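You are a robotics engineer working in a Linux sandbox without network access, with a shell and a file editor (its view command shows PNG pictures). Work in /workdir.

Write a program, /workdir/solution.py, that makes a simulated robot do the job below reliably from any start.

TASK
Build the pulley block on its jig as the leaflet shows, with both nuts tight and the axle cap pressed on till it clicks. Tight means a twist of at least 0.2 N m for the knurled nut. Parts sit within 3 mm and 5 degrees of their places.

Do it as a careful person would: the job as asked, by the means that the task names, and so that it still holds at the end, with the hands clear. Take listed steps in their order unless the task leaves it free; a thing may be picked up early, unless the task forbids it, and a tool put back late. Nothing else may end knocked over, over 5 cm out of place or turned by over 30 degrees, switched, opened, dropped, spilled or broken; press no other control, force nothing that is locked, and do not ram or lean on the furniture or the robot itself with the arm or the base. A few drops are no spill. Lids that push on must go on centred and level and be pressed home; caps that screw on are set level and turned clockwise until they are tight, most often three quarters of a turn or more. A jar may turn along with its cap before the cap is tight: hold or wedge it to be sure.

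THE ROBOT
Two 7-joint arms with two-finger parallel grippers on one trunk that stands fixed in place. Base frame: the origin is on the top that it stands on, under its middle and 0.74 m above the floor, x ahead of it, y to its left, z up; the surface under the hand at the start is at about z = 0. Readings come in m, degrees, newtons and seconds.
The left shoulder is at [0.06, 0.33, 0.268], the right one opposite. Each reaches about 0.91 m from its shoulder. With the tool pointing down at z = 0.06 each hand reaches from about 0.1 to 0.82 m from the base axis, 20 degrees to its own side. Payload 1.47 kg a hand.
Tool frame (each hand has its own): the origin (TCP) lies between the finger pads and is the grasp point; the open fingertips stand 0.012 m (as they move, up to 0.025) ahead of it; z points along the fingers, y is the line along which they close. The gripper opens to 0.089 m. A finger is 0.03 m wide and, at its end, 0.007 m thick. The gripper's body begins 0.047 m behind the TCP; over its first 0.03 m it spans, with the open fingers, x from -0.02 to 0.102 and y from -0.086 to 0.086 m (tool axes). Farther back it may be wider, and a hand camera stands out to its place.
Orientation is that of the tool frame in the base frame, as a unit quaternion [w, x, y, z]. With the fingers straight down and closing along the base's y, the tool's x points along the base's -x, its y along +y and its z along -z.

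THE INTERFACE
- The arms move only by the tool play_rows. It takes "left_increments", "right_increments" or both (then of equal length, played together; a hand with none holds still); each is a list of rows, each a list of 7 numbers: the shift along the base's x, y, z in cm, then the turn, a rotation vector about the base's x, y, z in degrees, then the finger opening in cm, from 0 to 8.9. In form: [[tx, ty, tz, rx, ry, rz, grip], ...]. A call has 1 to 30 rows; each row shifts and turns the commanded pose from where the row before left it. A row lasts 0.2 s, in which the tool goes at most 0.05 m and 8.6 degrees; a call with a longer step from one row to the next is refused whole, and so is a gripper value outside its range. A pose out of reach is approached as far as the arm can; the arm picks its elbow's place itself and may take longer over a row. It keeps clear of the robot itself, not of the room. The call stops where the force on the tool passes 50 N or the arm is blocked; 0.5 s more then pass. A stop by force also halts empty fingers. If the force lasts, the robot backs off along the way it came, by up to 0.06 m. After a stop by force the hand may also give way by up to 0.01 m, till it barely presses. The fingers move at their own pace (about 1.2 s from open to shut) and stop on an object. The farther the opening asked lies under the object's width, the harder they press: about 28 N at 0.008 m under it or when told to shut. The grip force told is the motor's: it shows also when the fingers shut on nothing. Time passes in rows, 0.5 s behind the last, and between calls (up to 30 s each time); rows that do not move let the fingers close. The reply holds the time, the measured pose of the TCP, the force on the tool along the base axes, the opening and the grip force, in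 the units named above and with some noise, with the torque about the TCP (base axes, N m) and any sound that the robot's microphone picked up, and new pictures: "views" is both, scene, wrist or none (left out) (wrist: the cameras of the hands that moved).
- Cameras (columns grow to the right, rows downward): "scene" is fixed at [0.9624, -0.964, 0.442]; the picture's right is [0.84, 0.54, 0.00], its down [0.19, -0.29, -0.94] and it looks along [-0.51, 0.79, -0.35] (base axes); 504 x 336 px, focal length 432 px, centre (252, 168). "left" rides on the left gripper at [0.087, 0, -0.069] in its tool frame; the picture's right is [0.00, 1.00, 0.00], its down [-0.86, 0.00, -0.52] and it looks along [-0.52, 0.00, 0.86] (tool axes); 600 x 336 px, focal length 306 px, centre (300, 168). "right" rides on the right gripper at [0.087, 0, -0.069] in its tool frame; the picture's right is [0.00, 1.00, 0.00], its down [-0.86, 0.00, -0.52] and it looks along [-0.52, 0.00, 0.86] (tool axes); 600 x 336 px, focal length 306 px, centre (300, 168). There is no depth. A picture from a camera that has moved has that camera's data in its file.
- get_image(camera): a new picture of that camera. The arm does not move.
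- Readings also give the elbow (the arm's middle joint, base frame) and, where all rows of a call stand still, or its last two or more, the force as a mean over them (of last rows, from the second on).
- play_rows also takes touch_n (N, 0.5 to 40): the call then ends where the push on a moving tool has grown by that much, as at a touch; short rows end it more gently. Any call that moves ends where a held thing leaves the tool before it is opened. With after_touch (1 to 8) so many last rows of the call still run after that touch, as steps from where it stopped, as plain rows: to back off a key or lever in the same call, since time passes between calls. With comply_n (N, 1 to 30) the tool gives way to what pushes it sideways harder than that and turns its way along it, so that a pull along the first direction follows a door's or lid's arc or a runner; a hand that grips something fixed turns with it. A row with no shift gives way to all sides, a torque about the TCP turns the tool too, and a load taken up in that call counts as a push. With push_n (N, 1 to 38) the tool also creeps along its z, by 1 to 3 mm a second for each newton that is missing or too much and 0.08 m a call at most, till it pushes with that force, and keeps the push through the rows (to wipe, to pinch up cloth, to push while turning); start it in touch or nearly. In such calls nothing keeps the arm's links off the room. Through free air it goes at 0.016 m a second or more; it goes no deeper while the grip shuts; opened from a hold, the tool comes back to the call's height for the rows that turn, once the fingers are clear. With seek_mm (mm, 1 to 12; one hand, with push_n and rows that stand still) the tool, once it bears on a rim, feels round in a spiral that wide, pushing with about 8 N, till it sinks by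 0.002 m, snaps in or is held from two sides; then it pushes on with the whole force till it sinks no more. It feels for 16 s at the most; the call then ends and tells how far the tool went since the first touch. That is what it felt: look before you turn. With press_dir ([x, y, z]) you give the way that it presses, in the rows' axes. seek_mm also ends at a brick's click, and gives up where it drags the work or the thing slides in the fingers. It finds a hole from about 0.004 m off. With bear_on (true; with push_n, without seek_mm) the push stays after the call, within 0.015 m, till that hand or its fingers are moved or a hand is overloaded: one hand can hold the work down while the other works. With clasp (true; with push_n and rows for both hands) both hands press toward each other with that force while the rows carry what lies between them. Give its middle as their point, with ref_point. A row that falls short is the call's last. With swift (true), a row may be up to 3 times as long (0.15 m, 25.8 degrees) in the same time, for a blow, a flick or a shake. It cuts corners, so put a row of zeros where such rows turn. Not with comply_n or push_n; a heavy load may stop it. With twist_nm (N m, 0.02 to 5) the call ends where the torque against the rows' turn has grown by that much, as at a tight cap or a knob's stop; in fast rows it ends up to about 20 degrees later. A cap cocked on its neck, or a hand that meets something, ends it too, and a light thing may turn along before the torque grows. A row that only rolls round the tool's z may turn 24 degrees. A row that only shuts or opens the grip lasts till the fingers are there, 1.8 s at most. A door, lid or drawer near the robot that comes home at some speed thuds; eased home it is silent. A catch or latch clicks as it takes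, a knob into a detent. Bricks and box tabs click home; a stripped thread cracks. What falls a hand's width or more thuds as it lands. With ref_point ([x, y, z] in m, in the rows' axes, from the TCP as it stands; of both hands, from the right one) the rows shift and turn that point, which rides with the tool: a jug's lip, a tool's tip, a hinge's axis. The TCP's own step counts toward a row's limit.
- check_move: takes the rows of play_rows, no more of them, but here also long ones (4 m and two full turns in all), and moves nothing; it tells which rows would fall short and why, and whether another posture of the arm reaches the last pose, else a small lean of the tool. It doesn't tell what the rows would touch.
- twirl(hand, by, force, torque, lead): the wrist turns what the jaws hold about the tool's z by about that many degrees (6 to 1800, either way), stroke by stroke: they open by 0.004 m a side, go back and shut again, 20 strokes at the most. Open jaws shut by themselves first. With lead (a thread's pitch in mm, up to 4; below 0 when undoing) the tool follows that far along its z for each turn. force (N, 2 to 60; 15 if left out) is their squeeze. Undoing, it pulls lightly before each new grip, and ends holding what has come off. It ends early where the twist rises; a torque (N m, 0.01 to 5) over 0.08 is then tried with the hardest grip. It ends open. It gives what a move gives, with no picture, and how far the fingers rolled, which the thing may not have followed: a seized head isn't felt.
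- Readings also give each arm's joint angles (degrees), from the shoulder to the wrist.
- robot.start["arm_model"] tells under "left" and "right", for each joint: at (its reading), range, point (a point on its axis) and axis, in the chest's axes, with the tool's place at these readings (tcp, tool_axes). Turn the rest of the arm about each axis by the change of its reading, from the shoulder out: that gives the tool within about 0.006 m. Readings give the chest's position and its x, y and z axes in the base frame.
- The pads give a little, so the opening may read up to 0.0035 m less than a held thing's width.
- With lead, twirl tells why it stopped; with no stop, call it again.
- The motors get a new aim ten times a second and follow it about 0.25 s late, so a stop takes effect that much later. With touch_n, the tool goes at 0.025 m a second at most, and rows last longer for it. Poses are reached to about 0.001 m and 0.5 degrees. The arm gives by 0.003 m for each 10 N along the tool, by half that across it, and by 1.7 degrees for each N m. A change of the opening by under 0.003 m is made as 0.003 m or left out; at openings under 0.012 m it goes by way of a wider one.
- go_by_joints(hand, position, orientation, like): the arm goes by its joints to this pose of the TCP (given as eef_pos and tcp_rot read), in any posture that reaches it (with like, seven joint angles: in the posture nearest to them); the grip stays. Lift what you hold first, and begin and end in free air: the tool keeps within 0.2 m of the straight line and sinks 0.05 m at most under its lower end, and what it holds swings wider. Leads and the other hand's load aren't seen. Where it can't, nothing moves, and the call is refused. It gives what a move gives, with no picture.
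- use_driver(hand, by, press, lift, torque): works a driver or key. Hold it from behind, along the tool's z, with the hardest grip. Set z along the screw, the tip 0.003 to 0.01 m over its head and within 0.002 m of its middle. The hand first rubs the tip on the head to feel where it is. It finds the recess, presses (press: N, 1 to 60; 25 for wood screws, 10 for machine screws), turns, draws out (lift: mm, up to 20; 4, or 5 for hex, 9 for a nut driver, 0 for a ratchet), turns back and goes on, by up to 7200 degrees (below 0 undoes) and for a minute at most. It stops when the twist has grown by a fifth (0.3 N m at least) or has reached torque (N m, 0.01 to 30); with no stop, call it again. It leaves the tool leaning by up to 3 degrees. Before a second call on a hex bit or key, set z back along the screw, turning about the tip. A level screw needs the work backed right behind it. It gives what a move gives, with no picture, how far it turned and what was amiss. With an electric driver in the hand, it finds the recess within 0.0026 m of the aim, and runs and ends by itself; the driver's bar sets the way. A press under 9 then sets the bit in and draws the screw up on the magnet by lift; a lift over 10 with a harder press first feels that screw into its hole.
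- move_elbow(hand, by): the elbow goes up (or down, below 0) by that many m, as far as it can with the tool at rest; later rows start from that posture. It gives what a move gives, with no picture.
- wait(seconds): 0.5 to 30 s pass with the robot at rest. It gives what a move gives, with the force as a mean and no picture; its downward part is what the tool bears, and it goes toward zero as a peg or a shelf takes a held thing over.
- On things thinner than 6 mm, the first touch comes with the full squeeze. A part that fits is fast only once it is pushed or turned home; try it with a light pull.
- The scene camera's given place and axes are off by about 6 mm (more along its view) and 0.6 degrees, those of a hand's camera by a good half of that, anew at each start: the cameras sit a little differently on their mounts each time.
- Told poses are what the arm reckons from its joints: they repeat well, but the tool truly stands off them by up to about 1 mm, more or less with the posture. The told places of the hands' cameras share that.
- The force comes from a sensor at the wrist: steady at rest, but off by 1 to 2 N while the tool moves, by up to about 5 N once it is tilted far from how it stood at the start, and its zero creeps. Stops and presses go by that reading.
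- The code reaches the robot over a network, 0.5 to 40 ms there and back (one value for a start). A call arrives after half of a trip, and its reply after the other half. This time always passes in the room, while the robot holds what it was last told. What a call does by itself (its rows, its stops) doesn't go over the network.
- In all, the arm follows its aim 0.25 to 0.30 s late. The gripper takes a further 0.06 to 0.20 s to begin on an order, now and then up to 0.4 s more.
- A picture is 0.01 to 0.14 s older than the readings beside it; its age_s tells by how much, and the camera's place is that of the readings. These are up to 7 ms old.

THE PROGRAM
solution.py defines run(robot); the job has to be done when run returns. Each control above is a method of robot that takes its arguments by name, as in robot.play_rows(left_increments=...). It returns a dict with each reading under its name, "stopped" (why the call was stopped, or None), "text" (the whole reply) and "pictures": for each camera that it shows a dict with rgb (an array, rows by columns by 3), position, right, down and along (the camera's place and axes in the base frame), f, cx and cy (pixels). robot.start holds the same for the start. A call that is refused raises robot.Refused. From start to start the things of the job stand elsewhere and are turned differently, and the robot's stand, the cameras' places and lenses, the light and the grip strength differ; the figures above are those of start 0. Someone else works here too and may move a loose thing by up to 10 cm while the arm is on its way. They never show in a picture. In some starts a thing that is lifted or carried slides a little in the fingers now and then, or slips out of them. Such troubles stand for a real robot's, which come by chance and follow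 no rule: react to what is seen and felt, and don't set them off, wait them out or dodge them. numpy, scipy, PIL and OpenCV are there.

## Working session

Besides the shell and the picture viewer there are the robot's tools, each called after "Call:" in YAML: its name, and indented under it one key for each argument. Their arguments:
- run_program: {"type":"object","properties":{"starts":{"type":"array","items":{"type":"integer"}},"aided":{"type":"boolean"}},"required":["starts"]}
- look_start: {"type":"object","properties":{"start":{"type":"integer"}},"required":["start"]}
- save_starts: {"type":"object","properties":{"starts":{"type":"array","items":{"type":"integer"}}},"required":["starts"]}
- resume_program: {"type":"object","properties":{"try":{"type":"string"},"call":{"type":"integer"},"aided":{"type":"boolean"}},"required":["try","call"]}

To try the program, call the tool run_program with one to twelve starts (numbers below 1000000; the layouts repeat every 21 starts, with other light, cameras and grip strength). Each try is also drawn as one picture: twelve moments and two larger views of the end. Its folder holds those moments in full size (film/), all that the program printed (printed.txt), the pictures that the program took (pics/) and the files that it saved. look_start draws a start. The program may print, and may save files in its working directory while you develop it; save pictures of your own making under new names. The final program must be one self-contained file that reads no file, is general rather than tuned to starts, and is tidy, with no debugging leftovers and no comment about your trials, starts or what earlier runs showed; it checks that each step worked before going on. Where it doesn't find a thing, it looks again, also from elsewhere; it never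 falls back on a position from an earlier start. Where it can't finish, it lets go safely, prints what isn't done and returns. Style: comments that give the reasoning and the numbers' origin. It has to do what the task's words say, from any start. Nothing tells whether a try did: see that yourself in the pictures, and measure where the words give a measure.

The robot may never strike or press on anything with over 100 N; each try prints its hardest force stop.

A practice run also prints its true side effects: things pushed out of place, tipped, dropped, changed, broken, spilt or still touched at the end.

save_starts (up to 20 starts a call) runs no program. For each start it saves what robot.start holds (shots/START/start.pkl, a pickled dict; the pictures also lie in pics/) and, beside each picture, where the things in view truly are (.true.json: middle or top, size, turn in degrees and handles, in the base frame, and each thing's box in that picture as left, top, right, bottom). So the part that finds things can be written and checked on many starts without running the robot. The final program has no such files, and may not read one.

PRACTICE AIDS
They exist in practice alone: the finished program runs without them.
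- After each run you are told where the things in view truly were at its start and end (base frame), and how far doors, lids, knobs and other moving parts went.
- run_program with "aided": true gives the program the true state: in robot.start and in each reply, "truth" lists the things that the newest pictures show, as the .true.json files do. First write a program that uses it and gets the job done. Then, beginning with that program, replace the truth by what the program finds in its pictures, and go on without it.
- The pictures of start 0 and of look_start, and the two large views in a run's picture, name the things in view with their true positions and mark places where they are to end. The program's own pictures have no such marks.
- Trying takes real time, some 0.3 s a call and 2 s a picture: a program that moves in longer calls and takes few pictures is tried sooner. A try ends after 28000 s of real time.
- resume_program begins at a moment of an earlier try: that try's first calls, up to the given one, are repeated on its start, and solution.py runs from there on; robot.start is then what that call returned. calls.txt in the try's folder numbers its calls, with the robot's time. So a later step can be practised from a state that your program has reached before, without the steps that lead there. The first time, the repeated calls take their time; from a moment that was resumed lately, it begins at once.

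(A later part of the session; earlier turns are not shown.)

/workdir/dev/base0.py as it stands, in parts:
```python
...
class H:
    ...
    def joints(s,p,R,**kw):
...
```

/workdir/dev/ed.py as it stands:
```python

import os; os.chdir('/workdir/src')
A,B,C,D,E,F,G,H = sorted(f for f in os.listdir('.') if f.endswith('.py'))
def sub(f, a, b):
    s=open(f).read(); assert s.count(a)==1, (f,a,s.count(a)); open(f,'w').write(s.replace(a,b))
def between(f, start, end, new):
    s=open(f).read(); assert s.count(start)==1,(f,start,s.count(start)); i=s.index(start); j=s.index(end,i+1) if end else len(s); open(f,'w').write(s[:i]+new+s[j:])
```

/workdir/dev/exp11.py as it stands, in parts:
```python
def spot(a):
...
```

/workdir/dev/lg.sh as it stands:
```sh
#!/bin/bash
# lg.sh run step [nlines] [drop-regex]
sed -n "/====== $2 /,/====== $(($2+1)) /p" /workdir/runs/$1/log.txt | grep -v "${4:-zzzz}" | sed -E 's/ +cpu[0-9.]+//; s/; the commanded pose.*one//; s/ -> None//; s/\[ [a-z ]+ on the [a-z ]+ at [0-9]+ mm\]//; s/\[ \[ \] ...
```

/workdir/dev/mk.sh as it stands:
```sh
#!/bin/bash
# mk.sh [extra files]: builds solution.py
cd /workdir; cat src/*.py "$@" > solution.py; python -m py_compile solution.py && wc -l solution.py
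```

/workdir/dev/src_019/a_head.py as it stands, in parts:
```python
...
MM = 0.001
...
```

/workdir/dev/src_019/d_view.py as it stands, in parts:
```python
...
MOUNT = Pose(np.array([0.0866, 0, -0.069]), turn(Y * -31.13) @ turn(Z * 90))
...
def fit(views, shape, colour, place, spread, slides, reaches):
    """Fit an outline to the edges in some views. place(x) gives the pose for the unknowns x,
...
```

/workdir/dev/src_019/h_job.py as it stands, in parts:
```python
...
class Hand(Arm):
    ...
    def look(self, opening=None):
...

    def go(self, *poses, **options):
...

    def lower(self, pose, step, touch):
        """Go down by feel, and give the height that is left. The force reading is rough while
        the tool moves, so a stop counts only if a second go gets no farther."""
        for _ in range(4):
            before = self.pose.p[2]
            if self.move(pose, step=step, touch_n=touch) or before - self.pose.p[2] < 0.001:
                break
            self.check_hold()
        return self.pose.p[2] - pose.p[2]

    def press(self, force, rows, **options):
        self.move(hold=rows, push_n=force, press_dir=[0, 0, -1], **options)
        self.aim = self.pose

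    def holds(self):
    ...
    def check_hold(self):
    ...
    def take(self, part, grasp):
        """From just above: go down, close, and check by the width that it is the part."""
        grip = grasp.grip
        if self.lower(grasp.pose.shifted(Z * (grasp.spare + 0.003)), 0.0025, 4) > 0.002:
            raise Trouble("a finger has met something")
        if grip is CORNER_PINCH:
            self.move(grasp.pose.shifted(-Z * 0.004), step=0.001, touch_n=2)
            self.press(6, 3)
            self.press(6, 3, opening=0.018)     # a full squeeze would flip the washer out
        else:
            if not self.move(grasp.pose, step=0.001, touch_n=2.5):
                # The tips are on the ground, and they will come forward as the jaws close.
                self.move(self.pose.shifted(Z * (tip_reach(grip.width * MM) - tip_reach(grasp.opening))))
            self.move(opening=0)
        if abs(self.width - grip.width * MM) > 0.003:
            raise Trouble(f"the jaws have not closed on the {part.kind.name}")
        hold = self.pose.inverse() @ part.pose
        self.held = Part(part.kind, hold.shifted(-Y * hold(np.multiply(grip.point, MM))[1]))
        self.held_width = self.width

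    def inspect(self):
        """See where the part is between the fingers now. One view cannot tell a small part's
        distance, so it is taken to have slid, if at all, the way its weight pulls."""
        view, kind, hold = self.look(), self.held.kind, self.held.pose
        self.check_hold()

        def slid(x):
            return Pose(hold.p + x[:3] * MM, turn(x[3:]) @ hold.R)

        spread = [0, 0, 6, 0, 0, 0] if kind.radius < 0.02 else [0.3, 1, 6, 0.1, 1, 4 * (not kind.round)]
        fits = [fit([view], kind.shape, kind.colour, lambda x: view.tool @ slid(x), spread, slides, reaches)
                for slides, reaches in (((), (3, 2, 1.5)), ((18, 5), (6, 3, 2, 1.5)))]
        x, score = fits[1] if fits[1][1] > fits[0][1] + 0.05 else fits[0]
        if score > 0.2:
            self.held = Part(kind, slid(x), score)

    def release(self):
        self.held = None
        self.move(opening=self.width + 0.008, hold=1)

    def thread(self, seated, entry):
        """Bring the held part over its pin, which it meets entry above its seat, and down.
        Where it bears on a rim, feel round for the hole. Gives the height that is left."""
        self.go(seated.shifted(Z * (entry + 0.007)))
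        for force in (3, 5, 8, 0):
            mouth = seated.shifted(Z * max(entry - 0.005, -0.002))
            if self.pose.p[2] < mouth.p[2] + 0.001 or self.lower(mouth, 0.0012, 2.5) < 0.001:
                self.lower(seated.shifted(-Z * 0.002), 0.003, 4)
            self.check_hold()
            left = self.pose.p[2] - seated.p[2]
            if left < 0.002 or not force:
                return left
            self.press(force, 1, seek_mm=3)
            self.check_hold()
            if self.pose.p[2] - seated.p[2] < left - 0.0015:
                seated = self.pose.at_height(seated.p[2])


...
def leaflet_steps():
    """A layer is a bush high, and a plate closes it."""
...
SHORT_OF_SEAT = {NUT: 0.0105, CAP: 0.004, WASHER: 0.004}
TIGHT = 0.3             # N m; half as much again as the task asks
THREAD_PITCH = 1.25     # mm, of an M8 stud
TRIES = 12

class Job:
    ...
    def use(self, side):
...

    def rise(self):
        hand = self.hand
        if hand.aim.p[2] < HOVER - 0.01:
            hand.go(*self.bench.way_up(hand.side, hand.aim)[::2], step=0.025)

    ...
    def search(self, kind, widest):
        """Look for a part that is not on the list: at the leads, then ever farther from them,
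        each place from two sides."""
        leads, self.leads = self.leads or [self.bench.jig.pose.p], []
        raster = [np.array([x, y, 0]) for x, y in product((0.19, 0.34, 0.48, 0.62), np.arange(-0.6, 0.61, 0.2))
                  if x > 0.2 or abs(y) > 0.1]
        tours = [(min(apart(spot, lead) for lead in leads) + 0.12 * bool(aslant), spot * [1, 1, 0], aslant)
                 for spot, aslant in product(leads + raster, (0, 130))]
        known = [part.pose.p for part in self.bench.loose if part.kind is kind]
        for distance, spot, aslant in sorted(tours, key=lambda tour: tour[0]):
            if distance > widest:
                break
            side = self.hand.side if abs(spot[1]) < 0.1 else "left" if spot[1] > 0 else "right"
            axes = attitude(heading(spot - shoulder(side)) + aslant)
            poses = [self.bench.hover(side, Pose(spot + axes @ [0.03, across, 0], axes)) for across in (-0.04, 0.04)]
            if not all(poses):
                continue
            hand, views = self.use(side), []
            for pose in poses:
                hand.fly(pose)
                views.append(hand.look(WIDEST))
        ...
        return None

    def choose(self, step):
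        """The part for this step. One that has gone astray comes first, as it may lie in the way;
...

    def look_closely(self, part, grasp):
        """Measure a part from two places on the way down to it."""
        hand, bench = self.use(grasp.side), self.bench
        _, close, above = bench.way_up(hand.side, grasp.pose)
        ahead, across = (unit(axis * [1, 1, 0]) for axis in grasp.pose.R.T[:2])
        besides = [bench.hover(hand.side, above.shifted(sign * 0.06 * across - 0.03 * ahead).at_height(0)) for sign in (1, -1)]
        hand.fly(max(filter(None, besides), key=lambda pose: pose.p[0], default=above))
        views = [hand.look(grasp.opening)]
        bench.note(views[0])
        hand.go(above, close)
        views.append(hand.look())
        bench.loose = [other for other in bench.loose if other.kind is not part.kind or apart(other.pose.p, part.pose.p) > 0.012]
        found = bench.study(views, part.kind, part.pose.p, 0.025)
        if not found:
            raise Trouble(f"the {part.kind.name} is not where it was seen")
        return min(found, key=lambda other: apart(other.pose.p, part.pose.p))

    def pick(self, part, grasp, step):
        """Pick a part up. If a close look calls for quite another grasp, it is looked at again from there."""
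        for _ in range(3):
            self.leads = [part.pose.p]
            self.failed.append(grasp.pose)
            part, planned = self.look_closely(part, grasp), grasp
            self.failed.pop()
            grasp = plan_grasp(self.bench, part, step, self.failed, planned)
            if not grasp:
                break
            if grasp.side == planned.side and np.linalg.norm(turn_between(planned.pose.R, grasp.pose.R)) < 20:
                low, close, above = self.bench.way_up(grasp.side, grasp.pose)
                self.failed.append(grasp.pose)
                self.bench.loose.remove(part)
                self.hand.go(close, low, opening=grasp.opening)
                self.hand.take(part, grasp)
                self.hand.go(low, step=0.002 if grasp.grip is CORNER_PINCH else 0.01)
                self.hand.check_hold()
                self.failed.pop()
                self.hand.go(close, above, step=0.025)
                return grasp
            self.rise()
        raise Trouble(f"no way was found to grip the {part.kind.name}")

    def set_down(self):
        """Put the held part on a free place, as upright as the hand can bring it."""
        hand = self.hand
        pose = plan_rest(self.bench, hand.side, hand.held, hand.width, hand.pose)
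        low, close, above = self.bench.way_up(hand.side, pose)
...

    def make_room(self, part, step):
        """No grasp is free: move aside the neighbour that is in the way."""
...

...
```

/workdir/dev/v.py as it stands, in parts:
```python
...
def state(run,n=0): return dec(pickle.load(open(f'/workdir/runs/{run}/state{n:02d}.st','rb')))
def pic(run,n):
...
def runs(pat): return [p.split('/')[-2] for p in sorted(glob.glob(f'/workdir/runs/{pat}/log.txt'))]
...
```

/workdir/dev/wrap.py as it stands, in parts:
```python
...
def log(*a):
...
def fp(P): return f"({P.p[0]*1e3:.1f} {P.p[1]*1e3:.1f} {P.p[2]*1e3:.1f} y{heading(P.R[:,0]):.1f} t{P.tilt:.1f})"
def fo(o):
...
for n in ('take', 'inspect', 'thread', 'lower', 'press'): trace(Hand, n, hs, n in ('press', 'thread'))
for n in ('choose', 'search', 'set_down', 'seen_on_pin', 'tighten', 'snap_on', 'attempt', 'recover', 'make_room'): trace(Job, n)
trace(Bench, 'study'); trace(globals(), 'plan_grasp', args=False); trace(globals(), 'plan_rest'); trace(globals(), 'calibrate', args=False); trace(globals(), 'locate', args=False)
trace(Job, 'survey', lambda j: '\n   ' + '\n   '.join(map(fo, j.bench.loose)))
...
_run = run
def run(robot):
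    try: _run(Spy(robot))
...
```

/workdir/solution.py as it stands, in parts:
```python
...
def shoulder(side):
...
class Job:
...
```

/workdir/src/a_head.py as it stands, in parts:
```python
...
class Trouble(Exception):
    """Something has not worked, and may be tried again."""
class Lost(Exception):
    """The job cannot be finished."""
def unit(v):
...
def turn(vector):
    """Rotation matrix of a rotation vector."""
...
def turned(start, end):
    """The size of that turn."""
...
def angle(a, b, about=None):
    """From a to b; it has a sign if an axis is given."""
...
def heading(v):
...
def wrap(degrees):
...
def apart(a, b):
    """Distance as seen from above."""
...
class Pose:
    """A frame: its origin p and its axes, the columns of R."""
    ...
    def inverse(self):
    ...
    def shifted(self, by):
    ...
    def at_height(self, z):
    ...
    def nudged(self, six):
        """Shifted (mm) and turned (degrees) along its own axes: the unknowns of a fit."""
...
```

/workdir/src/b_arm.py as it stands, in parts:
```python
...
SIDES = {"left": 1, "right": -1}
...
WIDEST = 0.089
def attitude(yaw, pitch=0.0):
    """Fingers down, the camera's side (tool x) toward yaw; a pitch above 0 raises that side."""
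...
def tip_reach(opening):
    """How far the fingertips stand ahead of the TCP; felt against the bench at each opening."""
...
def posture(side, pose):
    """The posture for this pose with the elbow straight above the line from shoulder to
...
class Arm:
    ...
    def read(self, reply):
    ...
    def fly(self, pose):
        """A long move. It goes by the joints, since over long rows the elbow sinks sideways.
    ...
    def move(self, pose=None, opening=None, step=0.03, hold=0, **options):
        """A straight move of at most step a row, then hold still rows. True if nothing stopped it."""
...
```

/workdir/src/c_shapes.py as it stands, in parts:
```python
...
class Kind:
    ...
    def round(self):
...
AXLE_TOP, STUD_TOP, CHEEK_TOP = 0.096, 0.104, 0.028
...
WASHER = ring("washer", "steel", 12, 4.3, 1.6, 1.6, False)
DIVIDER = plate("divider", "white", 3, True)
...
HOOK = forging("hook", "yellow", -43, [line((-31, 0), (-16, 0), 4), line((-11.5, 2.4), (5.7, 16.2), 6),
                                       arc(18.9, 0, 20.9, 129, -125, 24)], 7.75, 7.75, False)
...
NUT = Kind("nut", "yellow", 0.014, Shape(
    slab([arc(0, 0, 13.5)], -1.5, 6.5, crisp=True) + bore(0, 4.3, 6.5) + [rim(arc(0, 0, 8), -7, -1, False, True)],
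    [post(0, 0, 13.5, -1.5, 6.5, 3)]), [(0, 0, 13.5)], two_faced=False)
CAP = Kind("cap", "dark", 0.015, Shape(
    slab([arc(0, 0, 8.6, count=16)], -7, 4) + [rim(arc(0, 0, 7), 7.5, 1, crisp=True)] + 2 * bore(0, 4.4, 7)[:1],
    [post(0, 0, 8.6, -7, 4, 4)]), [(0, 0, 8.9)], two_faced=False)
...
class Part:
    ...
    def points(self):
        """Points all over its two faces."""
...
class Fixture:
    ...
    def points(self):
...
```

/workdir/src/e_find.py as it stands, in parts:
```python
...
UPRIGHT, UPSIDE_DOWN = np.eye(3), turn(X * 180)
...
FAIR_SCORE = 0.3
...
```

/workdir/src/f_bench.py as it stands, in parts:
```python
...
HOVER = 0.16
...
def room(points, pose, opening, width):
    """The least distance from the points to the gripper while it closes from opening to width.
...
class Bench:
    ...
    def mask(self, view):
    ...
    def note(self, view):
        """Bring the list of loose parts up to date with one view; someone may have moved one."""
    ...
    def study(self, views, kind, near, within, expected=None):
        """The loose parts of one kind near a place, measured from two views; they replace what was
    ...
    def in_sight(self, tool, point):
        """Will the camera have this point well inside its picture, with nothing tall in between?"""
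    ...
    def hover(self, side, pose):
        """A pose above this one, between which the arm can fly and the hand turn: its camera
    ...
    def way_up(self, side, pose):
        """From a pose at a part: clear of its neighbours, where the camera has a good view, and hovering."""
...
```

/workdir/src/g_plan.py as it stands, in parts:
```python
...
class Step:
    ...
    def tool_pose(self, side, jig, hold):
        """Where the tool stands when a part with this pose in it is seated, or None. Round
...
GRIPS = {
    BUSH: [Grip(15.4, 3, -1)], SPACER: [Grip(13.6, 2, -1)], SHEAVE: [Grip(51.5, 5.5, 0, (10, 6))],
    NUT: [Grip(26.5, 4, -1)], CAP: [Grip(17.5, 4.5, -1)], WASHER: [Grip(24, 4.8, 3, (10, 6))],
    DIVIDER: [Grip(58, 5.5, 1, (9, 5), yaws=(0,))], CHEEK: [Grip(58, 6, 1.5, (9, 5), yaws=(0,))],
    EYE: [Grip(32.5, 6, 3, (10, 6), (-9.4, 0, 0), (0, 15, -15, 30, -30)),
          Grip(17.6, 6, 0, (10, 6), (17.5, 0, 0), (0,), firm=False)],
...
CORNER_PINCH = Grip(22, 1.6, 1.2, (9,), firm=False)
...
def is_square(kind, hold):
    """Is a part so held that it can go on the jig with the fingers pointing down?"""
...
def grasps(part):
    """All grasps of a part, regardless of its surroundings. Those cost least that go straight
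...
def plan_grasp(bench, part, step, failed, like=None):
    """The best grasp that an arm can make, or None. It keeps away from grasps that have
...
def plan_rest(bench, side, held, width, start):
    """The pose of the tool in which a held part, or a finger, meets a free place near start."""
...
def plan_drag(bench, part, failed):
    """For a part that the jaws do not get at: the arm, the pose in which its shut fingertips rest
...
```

```bash
cd /workdir; dev/lg.sh 016_start0 17 30 'lower\|plan_grasp'; dev/lg.sh 016_start0 19 30 'plan_grasp'; dev/lg.sh 017_start11 7 40 'lower\|plan_grasp'
```

```text
[693s c422] ====== 17 nut on the right stud at 88 mm
[693s c422] choose  -> nut(479.7 245.1 7.0 y0.6 t0.0)s0.84
p71 p72 [704s c428] study nut [0.48  0.245 0.007] 0.0250] -> [nut(479.8 245.3 7.0 y0.0 t0.0)s0.67]
[711s c433] take  (479.5 245.7 28.4 y-15.1 t179.8) w26.9 F[-0.4 -0.2 -0.3] nut(0.5 0.0 21.4 y-15.1 t179.8)s0.00
p73 [718s c438] inspect  (479.6 -97.8 159.5 y-90.2 t179.5) w26.9 F[-0.2  0.5 -0.9] nut(0.5 0.0 20.9 y-15.1 t179.8)s0.47
[724s c442] thread [ (479.6 -97.7 126.0 y-90.1 t179.8) 0.0059] -> -0.0028 (479.2 -97.6 123.2 y-90.1 t179.8) w26.9 F[ 1.9 -2.4 -2.5] nut(0.5 0.0 20.9 y-15.1 t179.8)s0.47
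[787s c443]    twirl None 1040.0 [[0.4787, -0.0974, 0.1197]]
[850s c445]    twirl None 900.0 [[0.4789, -0.0979, 0.1165]]
[896s c447]    twirl the twist at the wrist rose to the torque asked for 278.0 [[0.4789, -0.098, 0.1163]]
[896s c447] tighten 
p74 [899s c449] seen_on_pin  -> nut(479.6 -98.1 95.0 y89.9 t0.0)s0.64
[899s c449] attempt  -> True
[899s c449] ====== 18 nut on the left stud at 88 mm
[1090s c474] ====== 19 cap on the axle at 86 mm
[1090s c474] choose  -> cap(624.9 163.7 7.5 y-0.1 t0.0)s0.69
p79 p80 [1099s c479] study cap [0.625 0.164 0.008] 0.0250] -> [cap(625.4 165.0 7.5 y0.0 t0.0)s0.62]
[1103s c482] lower  -> -0.0005 (625.3 164.9 36.0 y-14.8 t179.8) w29.1 F[-0.2  0.3 -0.2] None
[1106s c484] take  (625.3 165.0 27.8 y-14.8 t179.8) w17.3 F[-0.1  0.1 -0.2] cap(0.1 0.0 20.3 y-14.8 t179.8)s0.00
p81 [1113s c489] inspect  (479.4 -49.8 160.0 y-89.9 t179.8) w17.3 F[-0.4  0.3 -0.7] cap(0.1 0.0 20.1 y-14.8 t179.8)s0.37
[1116s c491] lower  -> -0.0003 (479.5 -49.7 118.3 y-89.9 t179.8) w17.3 F[-0.3 -0.2 -0.4] cap(0.1 0.0 20.1 y-14.8 t179.8)s0.37
[1117s c492] lower  -> -0.0002 (479.5 -49.7 115.9 y-89.9 t179.8) w17.3 F[ 0.1  0.1 -0.6] cap(0.1 0.0 20.1 y-14.8 t179.8)s0.37
[1117s c492] thread [ (479.7 -50.0 118.1 y-90.1 t179.8) 0.0055] -> -0.0022 (479.5 -49.7 115.9 y-89.9 t179.8) w17.3 F[ 0.1  0.1 -0.6] cap(0.1 0.0 20.1 y-14.8 t179.8)s0.37
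[1120s c493]    heard snap
[1120s c493] press [ 28 14] (480.0 -51.6 110.7 y-89.9 t179.9) w17.3 F[-12.3   9.4  27.7] cap(0.1 0.0 20.1 y-14.8 t179.8)s0.37 snap
[1123s c495] snap_on  -> True
[1124s c496] attempt  -> True
[320s c185] ====== 7 rope eye on the right stud at 47 mm
[320s c185] choose  -> rope eye(447.4 -356.5 8.0 y0.7 t0.0)s0.57
p37 p38 [330s c191] study rope eye [ 0.447 -0.357  0.008] 0.0250] -> [rope eye(447.2 -356.5 8.0 y1.1 t0.0)s0.51]
[338s c196] take  (437.4 -357.4 26.5 y1.3 t179.9) w32.3 F[ 0.3 -0.1  0. ] rope eye(9.8 0.0 18.5 y0.2 t179.9)s0.00
[342s c199]    play_rows stopped in row 4 (right hand): the held thing left the tool  [[0.4372, -0.3564, 0.1548]]
[342s c199] attempt  RAISED stopped in row 4 (right hand): the held thing left the tool
[342s c199] recover []
p39 p40 [348s c203] study rope eye [ 0.437 -0.356  0.   ] 0.2000] -> [rope eye(447.0 -356.5 8.0 y1.3 t0.0)s0.56]
[348s c203] search [ rope eye inf] -> rope eye(447.0 -356.5 8.0 y1.3 t0.0)s0.56
[348s c203] choose  -> rope eye(447.0 -356.5 8.0 y1.3 t0.0)s0.56
p41 p42 [355s c208] study rope eye [ 0.447 -0.356  0.008] 0.0250] -> [rope eye(447.4 -356.4 8.0 y1.2 t0.0)s0.49]
[362s c213] take  (438.2 -356.4 26.3 y1.4 t179.9) w32.3 F[0.1 0.1 0.4] rope eye(9.2 0.0 18.3 y0.2 t179.9)s0.00
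p43 [368s c218] inspect  (480.2 -74.5 159.8 y90.0 t179.7) w32.3 F[ 0.2 -0.1 -1. ] rope eye(9.1 -0.3 17.8 y1.0 t179.7)s0.59
[378s c223] thread [ (480.8 -75.0 72.7 y91.0 t179.7) 0.0570] -> 0.0010 (481.1 -74.7 73.7 y91.0 t179.6) w32.3 F[0.3 0.2 0.3] rope eye(9.1 -0.3 17.8 y1.0 t179.7)s0.59
p44 [382s c226] seen_on_pin  -> rope eye(480.7 -65.8 54.7 y91.2 t0.0)s0.41
[382s c226] attempt  -> True
[382s c226] ====== 8 hook on the left stud at 47 mm
```

```bash
cd /workdir/dev; python - <<'EOF'
from ed import *
sub(H,'''        for _ in range(4):
            before = self.pose.p[2]
            if self.move(pose, step=step, touch_n=touch) or before - self.pose.p[2] < 0.001:
''','''        for again in range(5):
            before = self.pose.p[2]
            if self.move(pose, step=step, touch_n=touch) or again and before - self.pose.p[2] < 0.001:
''')
sub(H,'''            self.press(6, 3)
            self.press(6, 3, opening=0.018)     # a full squeeze would flip the washer out
''','''            self.press(2, 3)
            self.press(2, 3, opening=0.02)      # a full squeeze would flip the washer out
''')
sub(H,'''        distance, so it is taken to have slid, if at all, the way its weight pulls."""''','''        distance, so it is taken to have slid, if at all, the way its weight pulls. Gives how far."""''')
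between(H,'''            self.held = Part(kind, slid(x), score)
''','    def thread(','''            self.held = Part(kind, slid(x), score)
        return self.held.pose.p[2] - hold.p[2]

    def release(self, play=0.008):
        self.held = None
        self.move(opening=self.width + play, hold=1)

''')
between(H,'    def look_closely(','    def set_down(','''    def look_closely(self, part, grasp):
        """Measure a part from two places on the way down to it. Their sight lines should
        cross at 20 degrees; of the places that do, the one farthest from the leaflet is taken."""
        hand, bench, point = self.use(grasp.side), self.bench, part.pose.p
        _, close, above = bench.way_up(hand.side, grasp.pose)

        def merit(pose):
            return bench.in_sight(pose, point), min(angle(pose(MOUNT.p) - point, close(MOUNT.p) - point), 20), pose.p[0]

        ahead = heading(above.R[:, 0])
        besides = [bench.hover(hand.side, above.shifted(turn(Z * (ahead + toward)) @ X * 0.067).at_height(0))
                   for toward in (115, -115, 90, -90, 45, -45, 0)]
        hand.fly(max(filter(None, besides), key=merit, default=above))
        views = [hand.look(grasp.opening)]
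        bench.note(views[0])
        hand.go(above, close)
        views.append(hand.look())
        bench.loose = [other for other in bench.loose if other.kind is not part.kind or apart(other.pose.p, point) > 0.012]
        found = bench.study(views, part.kind, point, 0.025, part.pose)
        if not found:
            raise Trouble(f"the {part.kind.name} is not where it was seen")
        return min(found, key=lambda other: apart(other.pose.p, point))

    def pick(self, part, grasp, step):
        """Pick a part up, and give the grasp; None if a close look shows that there is none.
        If it calls for quite another grasp, the part is looked at again from there."""
        for _ in range(3):
            self.leads = [part.pose.p]
            self.failed.append(grasp.pose)
            part, planned = self.look_closely(part, grasp), grasp
            self.failed.pop()
            grasp = plan_grasp(self.bench, part, step, self.failed, planned)
            if grasp and grasp.side == planned.side and turned(planned.pose.R, grasp.pose.R) < 20:
                low, close, above = self.bench.way_up(grasp.side, grasp.pose)
                self.failed.append(grasp.pose)
                self.bench.loose.remove(part)
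                self.hand.go(close, low, opening=grasp.opening)
                self.hand.take(part, grasp)
                self.hand.go(low, step=0.002 if grasp.grip is CORNER_PINCH else 0.01)
                self.hand.check_hold()
                self.failed.pop()
                self.hand.go(close, above, step=0.025)
                return grasp
            self.rise()
            if not grasp:
                break
        self.leads = []
        return None

''')
between(H,'    def make_room(','def run(','''    def drag(self, part):
        """Press shut fingertips on a part and draw it to where there is more room. It follows
        once they press much harder than it weighs."""
        self.bench.loose.remove(part)
        self.leads = [part.pose.p]
        if not part.sure:
            return
        side, pose, shift = plan_drag(self.bench, part, self.failed)
        self.failed.append(pose)
        hand, (low, close, above) = self.use(side), self.bench.way_up(side, pose)
        hand.fly(above)
        hand.move(opening=0)
        hand.go(close, low)
        if abs(hand.lower(pose.shifted(-Z * 0.008), 0.002, 3) - 0.008) < 0.007:
            hand.press(9, 3)
            hand.press(9, 0, pose=hand.pose.shifted(shift), step=0.004)
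            self.leads = [part.pose.p + shift]
        self.rise()

    def is_on_pin(self, part, step, above=0.0):
        """Has a part come down its pin, to no more than above over its seat? A plate also has
        to be the right way round; the eye and the hook are turned afterwards."""
        kind, target = step.kind, step.target(self.hand.jig)
        off = part.pose(kind.hole) - target(kind.hole)
        askew = abs(wrap(heading(part.pose.R[:, 0]) - heading(target.R[:, 0])))
        askew = min(askew, 180 - askew) if kind is DIVIDER else askew * (not kind.round)
        return (part.score > FAIR_SCORE and np.hypot(*off[:2]) < 0.004 and -0.0025 < off[2] < above + 0.002
                and part.pose.tilt < 8 and askew < (60 if any(kind.hole) else 8))

    def seen_on_pin(self, step):
        """Rise, and fit the part on its pin in a new view: its height, and its turn if that is free."""
        hand, kind = self.hand, step.kind
        target, pivot = step.target(hand.jig), Pose(np.array(kind.hole, float), UPRIGHT)
        hand.go(hand.aim.at_height(HOVER), step=0.02)
        view = hand.look(WIDEST)

        def reading(askew, reaches):
            def place(x):
                return (target @ pivot).nudged([*x[:5], x[5] + askew]) @ pivot.inverse()

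            x, score = fit([view], kind.shape, kind.colour, place, [0, 0, 5, 0, 0, 5 * any(kind.hole)], (), reaches)
            return Part(kind, place(x), score)

        starts = product(range(-48, 49, 8) if any(kind.hole) else [0], ((3, 2, 1.5), (12, 8, 4, 2, 1.5)))
        return max((reading(*start) for start in starts), key=lambda part: part.score)

    def straighten(self, step):
        """The eye and the hook can swing on their studs till the nuts are tight. One that is seen
        over 1.5 degrees off is taken between the jaws, which then close where it belongs."""
        hand, kind, target = self.hand, step.kind, step.target(self.hand.jig)
        grip = max(GRIPS[kind], key=lambda grip: grip.width)
        # The fingers stand 7 mm farther out than the middle of the bow, to be clear of the plates.
        point = np.multiply(grip.point, MM) - 0.007 * unit(kind.hole) + Z * (tip_reach(grip.width * MM) - 0.005)
        inward = heading(kind.hole)
        jaws = max((Pose(point, attitude(yaw)) for yaw in (inward + 180, inward)),
                   key=lambda jaws: bool(posture(hand.side, target @ jaws)))
        hand.fly((target @ jaws).shifted(target.R @ kind.hole).at_height(HOVER))
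        seen = self.seen_on_pin(step)
        if seen.score < FAIR_SCORE or turned(seen.pose.R, target.R) > 1.5:
            start = seen.pose.at_height(target.p[2]) @ jaws
            hand.go(start.at_height(HOVER), start.shifted(Z * 0.06), opening=(grip.width + 16) * MM, hold=3)
            if hand.lower(start, 0.004, 4) > 0.002:
                raise Trouble("a finger has met something")
            hand.go(target @ jaws, step=0.003)
            hand.move(opening=(grip.width - 4) * MM)
            found = abs(hand.width - grip.width * MM) < 0.002
            hand.release()
            self.rise()
            if not found:
                raise Trouble(f"the {kind.name} was not felt in its place")
        return True

    def tighten(self, step):
        """Run the nut down till the twist is reached, and see that it was the washer that stopped it."""
        hand = self.hand
        centre = step.target(hand.jig).p
        for _ in range(5):      # a call makes almost three turns, and the thread takes about seven
            hand.held = None
            hand.read(self.robot.twirl(hand=hand.side, by=1800, force=15, torque=TIGHT, lead=THREAD_PITCH))
            hand.aim, hand.opening = hand.pose, hand.width
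            if hand.stopped:
                break
            # The tips must stay 2 mm over the nut's final seat, or they would rub on the cheek.
            z = max(hand.pose.p[2], step.seat + 0.002 + tip_reach(2 * NUT.radius))
            hand.go(Pose(np.append(centre[:2], z), attitude(heading(hand.pose.R[:, 0]))))
        if "rose to the torque" not in (hand.stopped or ""):
            raise Trouble(f"the nut has not come tight: {hand.stopped}")
        return self.is_on_pin(self.seen_on_pin(step), step)

    def clicks(self, force):
        """Press, and listen for the cap's snap."""
        hand = self.hand
        hand.press(force, 14)
        clicked = "snap" in (hand.reply.get("heard") or "")
        hand.move(hand.pose.shifted(Z * 0.006))     # the arm gives by 8 mm under such a push
        return clicked

    def finish(self, part, step):
        """Complete a step whose part is on its pin but not in the hand."""
        hand, kind = self.hand, step.kind
        self.leads = [part.pose.p]
        if any(kind.hole):
            return self.straighten(step)
        if kind not in (NUT, CAP):
            return True
        # The jaws go round the nut; shut, they press on the cap's top.
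        opening, depth = (0.04, 0.004) if kind is NUT else (0, -CAP.height / 2)
        pose = step.tool_pose(hand.side, hand.jig, Pose(np.zeros(3), UPSIDE_DOWN))
        hand.fly(pose.at_height(HOVER))
        hand.move(opening=opening)
        hand.lower(pose.at_height(part.pose.p[2] + tip_reach(opening) - depth), 0.002, 4)
        home = self.is_on_pin(part, step)
        return (self.tighten(step) if kind is NUT else self.clicks(34)) or home

    def mount(self, step):
        """Put the held part in its place. It is there if it was felt to land at the right height,
        or else is seen there."""
        hand, kind = self.hand, step.kind
        hand.fly(step.tool_pose(hand.side, hand.jig, hand.held.pose).at_height(HOVER))
        # A hook that slides also tips, and its long boss then binds on the stud.
        tipped = hand.inspect() > 0.002 and kind is HOOK
        seated = is_square(kind, hand.held.pose) and step.tool_pose(hand.side, hand.jig, hand.held.pose)
        if tipped or not seated:
            raise Trouble(f"the {kind.name} has shifted between the fingers")
        short = SHORT_OF_SEAT.get(kind, 0)
        entry = (AXLE_TOP if kind.round and not step.pin else STUD_TOP) - step.seat - short
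        left = hand.thread(seated.shifted(Z * short), entry)
        if left > min(entry - 0.003, 0.008):
            raise Trouble(f"the {kind.name} has not gone down its pin")
        part = Part(kind, hand.pose @ hand.held.pose)
        self.leads = [part.pose.p]
        if kind is NUT:
            return self.tighten(step)
        clicked = kind is CAP and self.clicks(28)       # such fits take up to 24 N
        hand.release(0.005 if kind is HOOK else 0.008)
        self.rise()
        if kind is CAP:
            return clicked or self.finish(part, step)
        return (abs(left) < 0.0025 or self.is_on_pin(self.seen_on_pin(step), step)) and self.finish(part, step)

    def attempt(self, step):
        """One go at a step; True if it is done. A go may also end with the part put somewhere handier."""
        part = self.choose(step)
        if part is None:
            raise Lost(f"no {step.kind.name} was found on the bench")
        if self.is_on_pin(part, step, SHORT_OF_SEAT.get(step.kind, 0)):
            self.bench.loose.remove(part)
            return self.finish(part, step)
        misses = sum(apart(old.p, part.pose.p) < 0.035 for old in self.failed)
        grasp = misses % 4 < 3 and plan_grasp(self.bench, part, step, self.failed)
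        if not grasp:
            return self.drag(part)
        grasp, hand = self.pick(part, grasp, step), self.hand
        if not grasp:
            return False
        if grasp.grip.firm and is_square(step.kind, hand.held.pose) and step.tool_pose(hand.side, hand.jig, hand.held.pose):
            return self.mount(step)
        return self.set_down()

    def recover(self):
        """After a mishap: end up hovering with an empty hand. If no free place can be reached
        for a held part, it is lowered onto whatever is under it."""
        hand = self.hand
        for last in (False, False, True):
            try:
                if hand.holds() and not last:
                    self.rise()
                    return self.set_down()
                if hand.holds():
                    hand.lower(hand.pose.at_height(0), 0.004, 3)
                if hand.held:
                    self.leads = [hand.pose.p] + [(hand.pose.p + lead) / 2 for lead in self.leads[:1]] + self.leads
                    hand.held = None
                if hand.opening < hand.width:
                    hand.release()
                return self.rise()
            except (Trouble, self.robot.Refused) as trouble:
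                print("while getting clear:", trouble)

    def persist(self, action, step):
        """Go at something till it has worked."""
        self.failed, self.leads = [], []
        for _ in range(TRIES):
            try:
                if action(step):
                    return self.rise()
                self.rise()
            except (Trouble, self.robot.Refused) as trouble:
                print(f"{step}: {trouble}")
                self.recover()
        raise Lost(f"the {step} has not worked in {TRIES} goes")

    def do(self, step):
        if step.kind is NUT and self.bench.built[-1].kind is not NUT:
            for swinging in leaflet_steps():
                if any(swinging.kind.hole):
                    self.persist(self.straighten, swinging)
        self.persist(self.attempt, step)
        self.bench.built.append(Part(step.kind, step.target(self.bench.jig.pose)))


''')
sub(H,"TRIES = 12","TRIES = 15")
sub(H,'''    def press(self, force, rows, **options):
        self.move(hold=rows''','''    def press(self, force, rows, **options):
        self.move(hold=rows''')
EOF
cd /workdir; sed -i "s/'snap_on', 'attempt', 'recover', 'make_room'/'clicks', 'attempt', 'recover', 'drag', 'straighten', 'finish'/; s/trace(globals(), 'plan_rest');/trace(globals(), 'plan_rest'); trace(globals(), 'plan_drag', args=False);/" dev/wrap.py; dev/mk.sh; cat dev/c7.py
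```

```text
1634 solution.py
from v import *
import all as A
exec(open('wrap.py').read().split("def trace")[0].replace("open('log.txt', 'w')","None"))
for run in sys.argv[1:]:
    V=[view(f,run) for f in files(run,'survey')];t=time.time()
    B=Bench(V,Pose(np.array([.48,RUNS[run],0]),turn(Z*90)));print(run,round(time.time()-t,1),[fp(r.pose) for r in B.racks])
    for p in sorted(B.loose,key=lambda p:p.kind.name):
        t=time.time();st=[s for s in leaflet_steps() if s.kind is p.kind][0];g=plan_grasp(B,p,st,[]);print('  ',fo(p),fo(g),round(time.time()-t,1))
```

```bash
cd /workdir/dev; python - <<'EOF'
from ed import *
sub(H,'''    def rise(self):''','''    def side_for(self, point):
        """Near the middle either arm will do."""
        return self.hand.side if abs(point[1]) < 0.1 else "left" if point[1] > 0 else "right"

    def rise(self):''')
sub(H,'''            side = self.hand.side if abs(spot[1]) < 0.1 else "left" if spot[1] > 0 else "right"
''','''            side = self.side_for(spot)
''')
sub(H,'''        side, pose, shift = plan_drag(self.bench, part, self.failed)
''','''        self.failed.append(part.pose)
        side, pose, shift = plan_drag(self.bench, part, self.failed)
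''')
sub(H,'''        hand, kind, target = self.hand, step.kind, step.target(self.hand.jig)
        grip = max(''','''        hand, kind = self.use(self.side_for(step.target(self.hand.jig).p)), step.kind
        target = step.target(hand.jig)
        grip = max(''')
sub(H,'''        hand, kind = self.hand, step.kind
        self.leads = [part.pose.p]
        if any''','''        kind, self.leads = step.kind, [part.pose.p]
        if any''')
sub(H,'''        pose = step.tool_pose(hand.side, hand.jig, Pose(np.zeros(3), UPSIDE_DOWN))''','''        hand = self.use(self.side_for(part.pose.p))
        pose = step.tool_pose(hand.side, hand.jig, Pose(np.zeros(3), UPSIDE_DOWN))''')
sub(H,'''        view = hand.look(WIDEST)

        def reading''','''        view = hand.look(WIDEST)
        for part in self.bench.built:
            if part.pose.p[2] > step.seat + kind.height:
                view.mask(part.points())

        def reading''')
EOF
cat > e1.py <<'E'
from v import *
for y in (-.05,0,.05,.15):
    jig=Pose(np.array([.48,y,0]),turn(Z*90))
    for st in leaflet_steps():
        T=st.target(jig);k=st.kind
        for side in SIDES:
            if T.p[1]*SIDES[side]<-.1: continue
            if any(k.hole):
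                g=max(GRIPS[k],key=lambda g:g.width);pt=np.multiply(g.point,MM)-.007*unit(k.hole)+Z*(tip_reach(g.width*MM)-.005)
                print(y,k.name,side,[[ (lambda p:p and round(p.joints[6]))(posture(side,P)) for P in (T@J,(T@J).at_height(HOVER),(T@J).shifted(T.R@k.hole).at_height(HOVER))] for J in [Pose(pt,attitude(heading(k.hole)+a)) for a in (180,0)]])
            elif k in (NUT,CAP) and not st.tool_pose(side,jig,Pose(np.zeros(3),UPSIDE_DOWN)): print('NO',y,st,side)
    st=leaflet_steps()[8]
    print(y,'hook mount',[(s,bool(st.tool_pose(s,jig,g.pose.inverse()))) for g in grasps(Part(HOOK,Pose(np.zeros(3),UPRIGHT))) if g.cost<8.5 and g.pose.tilt>179 for s in SIDES])
for run in runs('01[6-9]*'):
    try: B=state(run,15 if os.path.exists(f'../runs/{run}/state15.st') else 0)['bench']
    except Exception: continue
    B.loose=[p for p in B.loose if p.kind in (WASHER,NUT,CAP)]
    for p in B.loose:
        if p.kind is WASHER: print(run,fo(p))
E
python e1.py
```

```text
-0.05 rope eye right [[115, 115, 117], [-65, -65, -63]]
-0.05 hook left [[122, 122, 126], [-58, -58, -54]]
-0.05 hook right [[-47, -47, -50], [133, 133, 130]]
-0.05 hook mount [('left', True), ('right', True), ('left', True), ('right', True)]
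0 rope eye left [[-46, -46, -47], [134, 134, 133]]
0 rope eye right [[121, 121, 122], [-59, -59, -58]]
0 hook left [[117, 117, 121], [-63, -63, -59]]
0 hook right [[-43, -43, -46], [137, 137, 134]]
0 hook mount [('left', True), ('right', True), ('left', True), ('right', True)]
0.05 rope eye left [[-49, -49, -51], [131, 131, 129]]
0.05 rope eye right [[125, 125, 127], [-55, -55, -53]]
0.05 hook left [[111, 111, 116], [-69, -69, -64]]
0.05 hook mount [('left', True), ('right', True), ('left', True), ('right', True)]
0.15 rope eye left [[-58, -58, -60], [122, 122, 120]]
0.15 rope eye right [[133, 133, 135], [-47, -47, -45]]
0.15 hook left [[99, 99, 104], [-81, -81, -76]]
0.15 hook mount [('left', True), ('right', False), ('left', True), ('right', False)]
016_start0 washer(382.9 -185.1 15.8 y0.0 t0.0)s0.92
016_start0 washer(381.8 -125.1 15.8 y0.0 t0.0)s0.91
016_start2 washer(382.2 -25.2 15.8 y0.0 t0.0)s0.91
016_start2 washer(380.2 -84.1 15.8 y0.0 t0.0)s0.89
017_start1 washer(382.7 -24.4 15.8 y-0.0 t0.0)s0.89
017_start1 washer(396.9 -69.6 15.8 y0.0 t0.0)s0.78
017_start1 washer(401.2 -52.3 15.8 y-0.0 t0.0)s0.30
017_start11 washer(383.2 -135.2 15.8 y0.0 t0.0)s0.93
017_start11 washer(383.2 -73.8 15.8 y-0.0 t0.0)s0.91
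017_start14 washer(383.2 14.6 15.8 y0.0 t0.0)s0.93
017_start14 washer(379.6 56.0 15.8 y0.0 t0.0)s0.73
017_start14 washer(378.8 71.5 15.8 y0.0 t0.0)s0.41
017_start19 washer(382.7 -84.2 15.8 y0.0 t0.0)s0.93
017_start19 washer(394.2 -45.9 15.8 y0.0 t0.0)s0.78
017_start21 washer(383.0 -185.7 15.8 y-0.0 t0.0)s0.92
017_start21 washer(382.0 -125.7 15.8 y0.0 t0.0)s0.92
017_start7 washer(382.4 -125.7 15.8 y0.0 t0.0)s0.91
017_start7 washer(378.6 -171.3 15.8 y0.0 t0.0)s0.57
```

```bash
cd /workdir; dev/lg.sh 017_start14 8 20 'lower'; grep -h "calibrate" runs/01[6-9]*/log.txt | awk 'NR%2==0' | sed -E 's/.*\] \(([0-9. -]+) y.*/\1/' | tr '\n' ';'; ls -d runs/01[6-9]* | tr '\n' ' '; cat dev/lay.py | head -30; ls shots
```

```text
[379s c221] ====== 8 hook on the left stud at 47 mm
[379s c221] choose  -> hook(607.0 44.4 8.0 y0.0 t0.0)s0.82
[379s c221] plan_grasp  -> Gleft(606.4 55.6 27.0 y37.0 t180.0)o22 c2
p45 p46 [390s c227] study hook [0.607 0.044 0.008] 0.0250] -> [hook(607.1 45.0 8.0 y0.1 t0.0)s0.78]
[390s c227] plan_grasp  -> Gleft(606.5 56.2 27.0 y37.1 t180.0)o22 c0
[398s c232] take  (606.9 55.9 26.9 y37.0 t179.8) w17.3 F[-0.4 -1.   0.2] hook(-6.4 9.3 18.9 y36.9 t179.8)s0.00
p47 [405s c237] inspect  (469.2 240.1 159.9 y126.9 t179.7) w17.3 F[-0.1  0.1 -2.5] hook(-6.4 9.7 19.7 y33.9 t179.9)s0.49
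[414s c241] thread [ (468.4 240.6 74.7 y124.0 t179.9) 0.0570] -> -0.0006 (468.7 240.5 74.1 y123.9 t180.0) w17.3 F[ 0.2 -0.1 -2.5] hook(-6.4 9.7 19.7 y33.9 t179.9)s0.49
p48 [418s c244] seen_on_pin  -> hook(481.7 240.8 54.1 y87.8 t0.0)s0.50
[418s c244] attempt  -> True
[418s c244] ====== 9 divider on the axle at 63 mm
479.7 -50.1 0.0;479.9 49.8 0.0;479.7 49.7 0.0;479.8 -0.1 0.0;480.1 149.8 0.0;479.8 49.7 0.0;480.1 -50.3 0.0;480.1 -50.7 0.0;480.0 -50.6 0.0;479.8 -0.4 0.0;480.1 -0.0 0.0;479.6 49.8 0.0;479.6 50.0 0.0;479.9 -0.2 0.0;479.9 50.1 0.0;479.7 -49.7 0.0;479.7 50.0 0.0;480.4 50.0 0.0;479.1 49.8 0.0;479.9 49.9 0.0;479.3 49.9 0.0;479.9 50.2 0.0;runs/016_start0 runs/016_start2 runs/017_start1 runs/017_start11 runs/017_start14 runs/017_start19 runs/017_start21 runs/017_start7 runs/018_start10 runs/018_start12 runs/018_start13 runs/018_start3 runs/018_start4 runs/018_start6 runs/018_start8 runs/018_start9 runs/019_start15 runs/019_start16 runs/019_start17 runs/019_start18 runs/019_start20 runs/019_start8 import json,pickle,collections,numpy as np
A=collections.defaultdict(list)
for s in range(23):
    T={}
    for c in ('scene','left','right'):
        for t in json.load(open(f'shots/{s}/pics/000_{c}.true.json'))['things']:
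            T[(t['name'],tuple(t.get('centre',t.get('top'))))]=t
    d=pickle.load(open(f'shots/{s}/start.pkl','rb'))
    print(s,dict(collections.Counter(k[0].split()[-1] for k in T)),d['left_eef_pos'],d['right_eef_pos'],d['chest position'],d['pictures']['left']['f'],d['pictures']['right']['f'])
    for k,t in T.items(): A[k[0]].append(list(k[1])+t['size']+[t['yaw'],t['tilt']])
np.set_printoptions(precision=3,suppress=True,linewidth=150)
for k,v in A.items():
    v=np.array(v);print(k,len(v),'\n ',v.min(0),'\n ',v.max(0))
0
1
10
11
12
13
14
15
16
17
18
19
2
20
21
22
3
4
5
6
7
8
9
```

```bash
cd /workdir/dev; python - <<'EOF'
from ed import *
sub(H,'''        if grasp.grip.firm and is_square(step.kind, hand.held.pose) and step.tool_pose(hand.side, hand.jig, hand.held.pose):
            return self.mount(step)
        return self.set_down()
''','''        if not (grasp.grip.firm and is_square(step.kind, hand.held.pose)):
            return self.set_down(hand.pose.p)
        if not step.tool_pose(hand.side, hand.jig, hand.held.pose):
            return self.set_down(hand.jig.p)    # where the other arm can take over
        return self.mount(step)
''')
sub(H,"return self.set_down()\n","return self.set_down(hand.pose.p)\n")
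sub(H,"def set_down(self):","def set_down(self, near):")
sub(H,"hand.width, hand.pose)","hand.width, Pose(near, hand.pose.R))")
EOF
cat > e2.py <<'E'
from v import *
S=leaflet_steps()
for run,p in (('017_start1',(.399,-.068)),('017_start14',(.379,.058)),('017_start19',(.389,-.044)),('019_start18',(.39,-.045)),('019_start20',(.376,-.068))):
    B=state(run,0)['bench'];p=np.array([*p,.0058])
    B.loose=[q for q in B.loose if q.kind in (WASHER,NUT,CAP) and apart(q.pose.p,p)>.025]
    B.built+=[Part(s.kind,s.target(B.jig.pose)) for s in S[:15]]
    for k in range(2):
        w=Part(WASHER,Pose(p,UPRIGHT),.9,True);t=time.time();g=plan_grasp(B,w,S[15],[]);t=time.time()-t
        r=g and plan_rest(B,g.side,Part(WASHER,g.pose.inverse()@w.pose),.022,g.pose)
        print(run,fo(g),round(t,1),'rest',fo(r))
        B.loose=[q for q in B.loose if q.kind is not WASHER]
    t=time.time();print('   drag',fo(plan_drag(B,w,[])),round(time.time()-t,1))
B=state('017_start19',4)['bench'];B.loose=[q for q in B.loose if apart(q.pose.p,[.54,-.236])>.02]
V=[pic('017_start19',n) for n in (32,33)];P=B.study(V,DIVIDER,[.55,-.1],.05);print(fo(P))
t=time.time();print(fo(plan_grasp(B,P[0],S[4],[])),fo(plan_drag(B,P[0],[])),time.time()-t)
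E
python e2.py
```

```text
017_start1 Gleft(396.8 -76.1 32.4 y75.0 t130.0)o31 c83 5.2 rest (380.4 -93.7 42.4 y75.0 t130.0)
017_start1 Gleft(396.8 -76.1 32.4 y75.0 t130.0)o31 c83 5.1 rest (380.4 -93.7 42.4 y75.0 t130.0)
   drag [right (399.0 -68.0 30.7 y180.0 t180.0) [-0.045  0.     0.   ]] 0.3
017_start14 Gleft(379.0 45.2 30.5 y90.0 t120.0)o31 c71 4.6 rest (383.1 62.7 40.5 y90.0 t120.0)
017_start14 Gleft(379.0 45.2 30.5 y90.0 t120.0)o31 c71 4.5 rest (383.0 2.7 40.5 y90.0 t120.0)
   drag [left (375.6 56.0 34.7 y-150.0 t156.0) [-0.039 -0.023  0.   ]] 0.4
017_start19 Gright(389.0 -56.8 30.5 y90.0 t120.0)o31 c69 4.7 rest (383.0 -38.3 40.5 y90.0 t120.0)
017_start19 Gright(389.0 -56.8 30.5 y90.0 t120.0)o31 c69 4.7 rest (382.9 -98.3 40.5 y90.0 t120.0)
   drag [right (389.0 -47.9 34.7 y90.0 t156.0) [-0.039 -0.023  0.   ]] 0.3Traceback (most recent call last):
  File "/workdir/dev/e2.py", line 4, in <module>
    B=state(run,0)['bench'];p=np.array([*p,.0058])
      ~~~~~^^^^^^^
  File "/workdir/dev/v.py", line 28, in state
    def state(run,n=0): return dec(pickle.load(open(f'/workdir/runs/{run}/state{n:02d}.st','rb')))
                                               ~~~~^^^^^^^^^^^^^^^^^^^^^^^^^^^^^^^^^^^^^^^^^^^^^
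FileNotFoundError: [Errno 2] No such file or directory: '/workdir/runs/019_start18/state00.st'
```

```bash
cd /workdir/dev; sed -i "s/for run,p in ((.*/for run,p in ():/" e2.py; python e2.py
cat > x_nonut.py <<'E'
def _tighten(self, step):
    self.hand.release(); return True
Job.tighten = _tighten
E
cat > x_drop.py <<'E'
import random, builtins
RND = random.Random(); P_DROP = 0.6; PINPICS = True; DROPPED = set(); STATS = []
def print(*a, **k):
    builtins.print(*a, **k) if 'file' in k else log('PRINT', *a)
_mount = Job.mount
def mount(self, step):
    h = self.hand
    if str(step) in DROPPED or RND.random() > P_DROP:
        DROPPED.add(str(step)); return _mount(self, step)
    DROPPED.add(str(step)); STATS.append(step)
    a, b = h.aim, step.tool_pose(h.side, h.jig, h.held.pose).at_height(HOVER)
    u = float(np.clip(RND.uniform(-.15, 1.1), 0, 1)); d = b.p - a.p; L = np.linalg.norm(d); v = unit(d) * .035 * (0 < u < 1) * min(1, 4 * u * (1 - u) + .2)
    p = a.p + d * u - v
    P = next((P for P in (Pose(p, R) for R in ([b.R, a.R] if u > .5 else [a.R, b.R]) + [attitude(heading(p - shoulder(h.side)))]) if posture(h.side, P)), a)
    if 0 < u < 1:
        Q = Pose(p, turn(Z * RND.uniform(-30, 30)) @ P.R); P = Q if posture(h.side, Q) else P
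    if u > 0: h.fly(P)
    w = h.width
    rows = [[*(v * 100).tolist(), 0, 0, 0, (w + .004) * 100]] * 3
    h.move(opening=w - .0015, hold=1)
    h.read(h.robot.play_rows(**{h.side + '_increments': rows})); h.aim = h.pose
    h.move(opening=0)
    log('DROP', step, f'u={u:.2f}', fp(h.pose))
    raise Trouble('dropped by the harness')
Job.mount = mount
_do2 = Job.do
def do2(self, step):
    t = T[0]
    try: _do2(self, step); ok = 'ok'
    except Lost as e: log('LOST', e); builtins.print('LOST', e); ok = 'LOST'
    log('RESULT', step, ok, 'drop' if step in STATS else 'plain', f'{T[0]-t:.0f}s')
    if PINPICS:
        spot = step.target(self.hand.jig).p * [1, 1, 0]; side = self.side_for(spot); R = attitude(heading(spot - shoulder(side))); h = self.use(side)
        for c in (-.04, .04): h.fly(self.bench.hover(side, Pose(spot + R @ [.03, c, 0], R))); h.look(WIDEST)
        log('PINPICS', 20 - len(self.todo))
Job.do = do2
_run2 = run
def run(robot):
    RND.seed(int(np.asarray(robot.start['pictures']['scene']['rgb']).sum()))
    _run2(robot); builtins.print('drops', len(STATS), 't', T[0])
E
cd ..; dev/mk.sh dev/x_nonut.py dev/wrap.py dev/x_drop.py; python -m pyflakes solution.py 2>/dev/null | head
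```

```text
[divider(551.1 -99.0 13.6 y91.8 t25.1)s0.94]
None [right (551.1 -99.0 46.3 y0.0 t180.0) [0.045 0.    0.   ]] 0.6116476058959961
1752 solution.py
```

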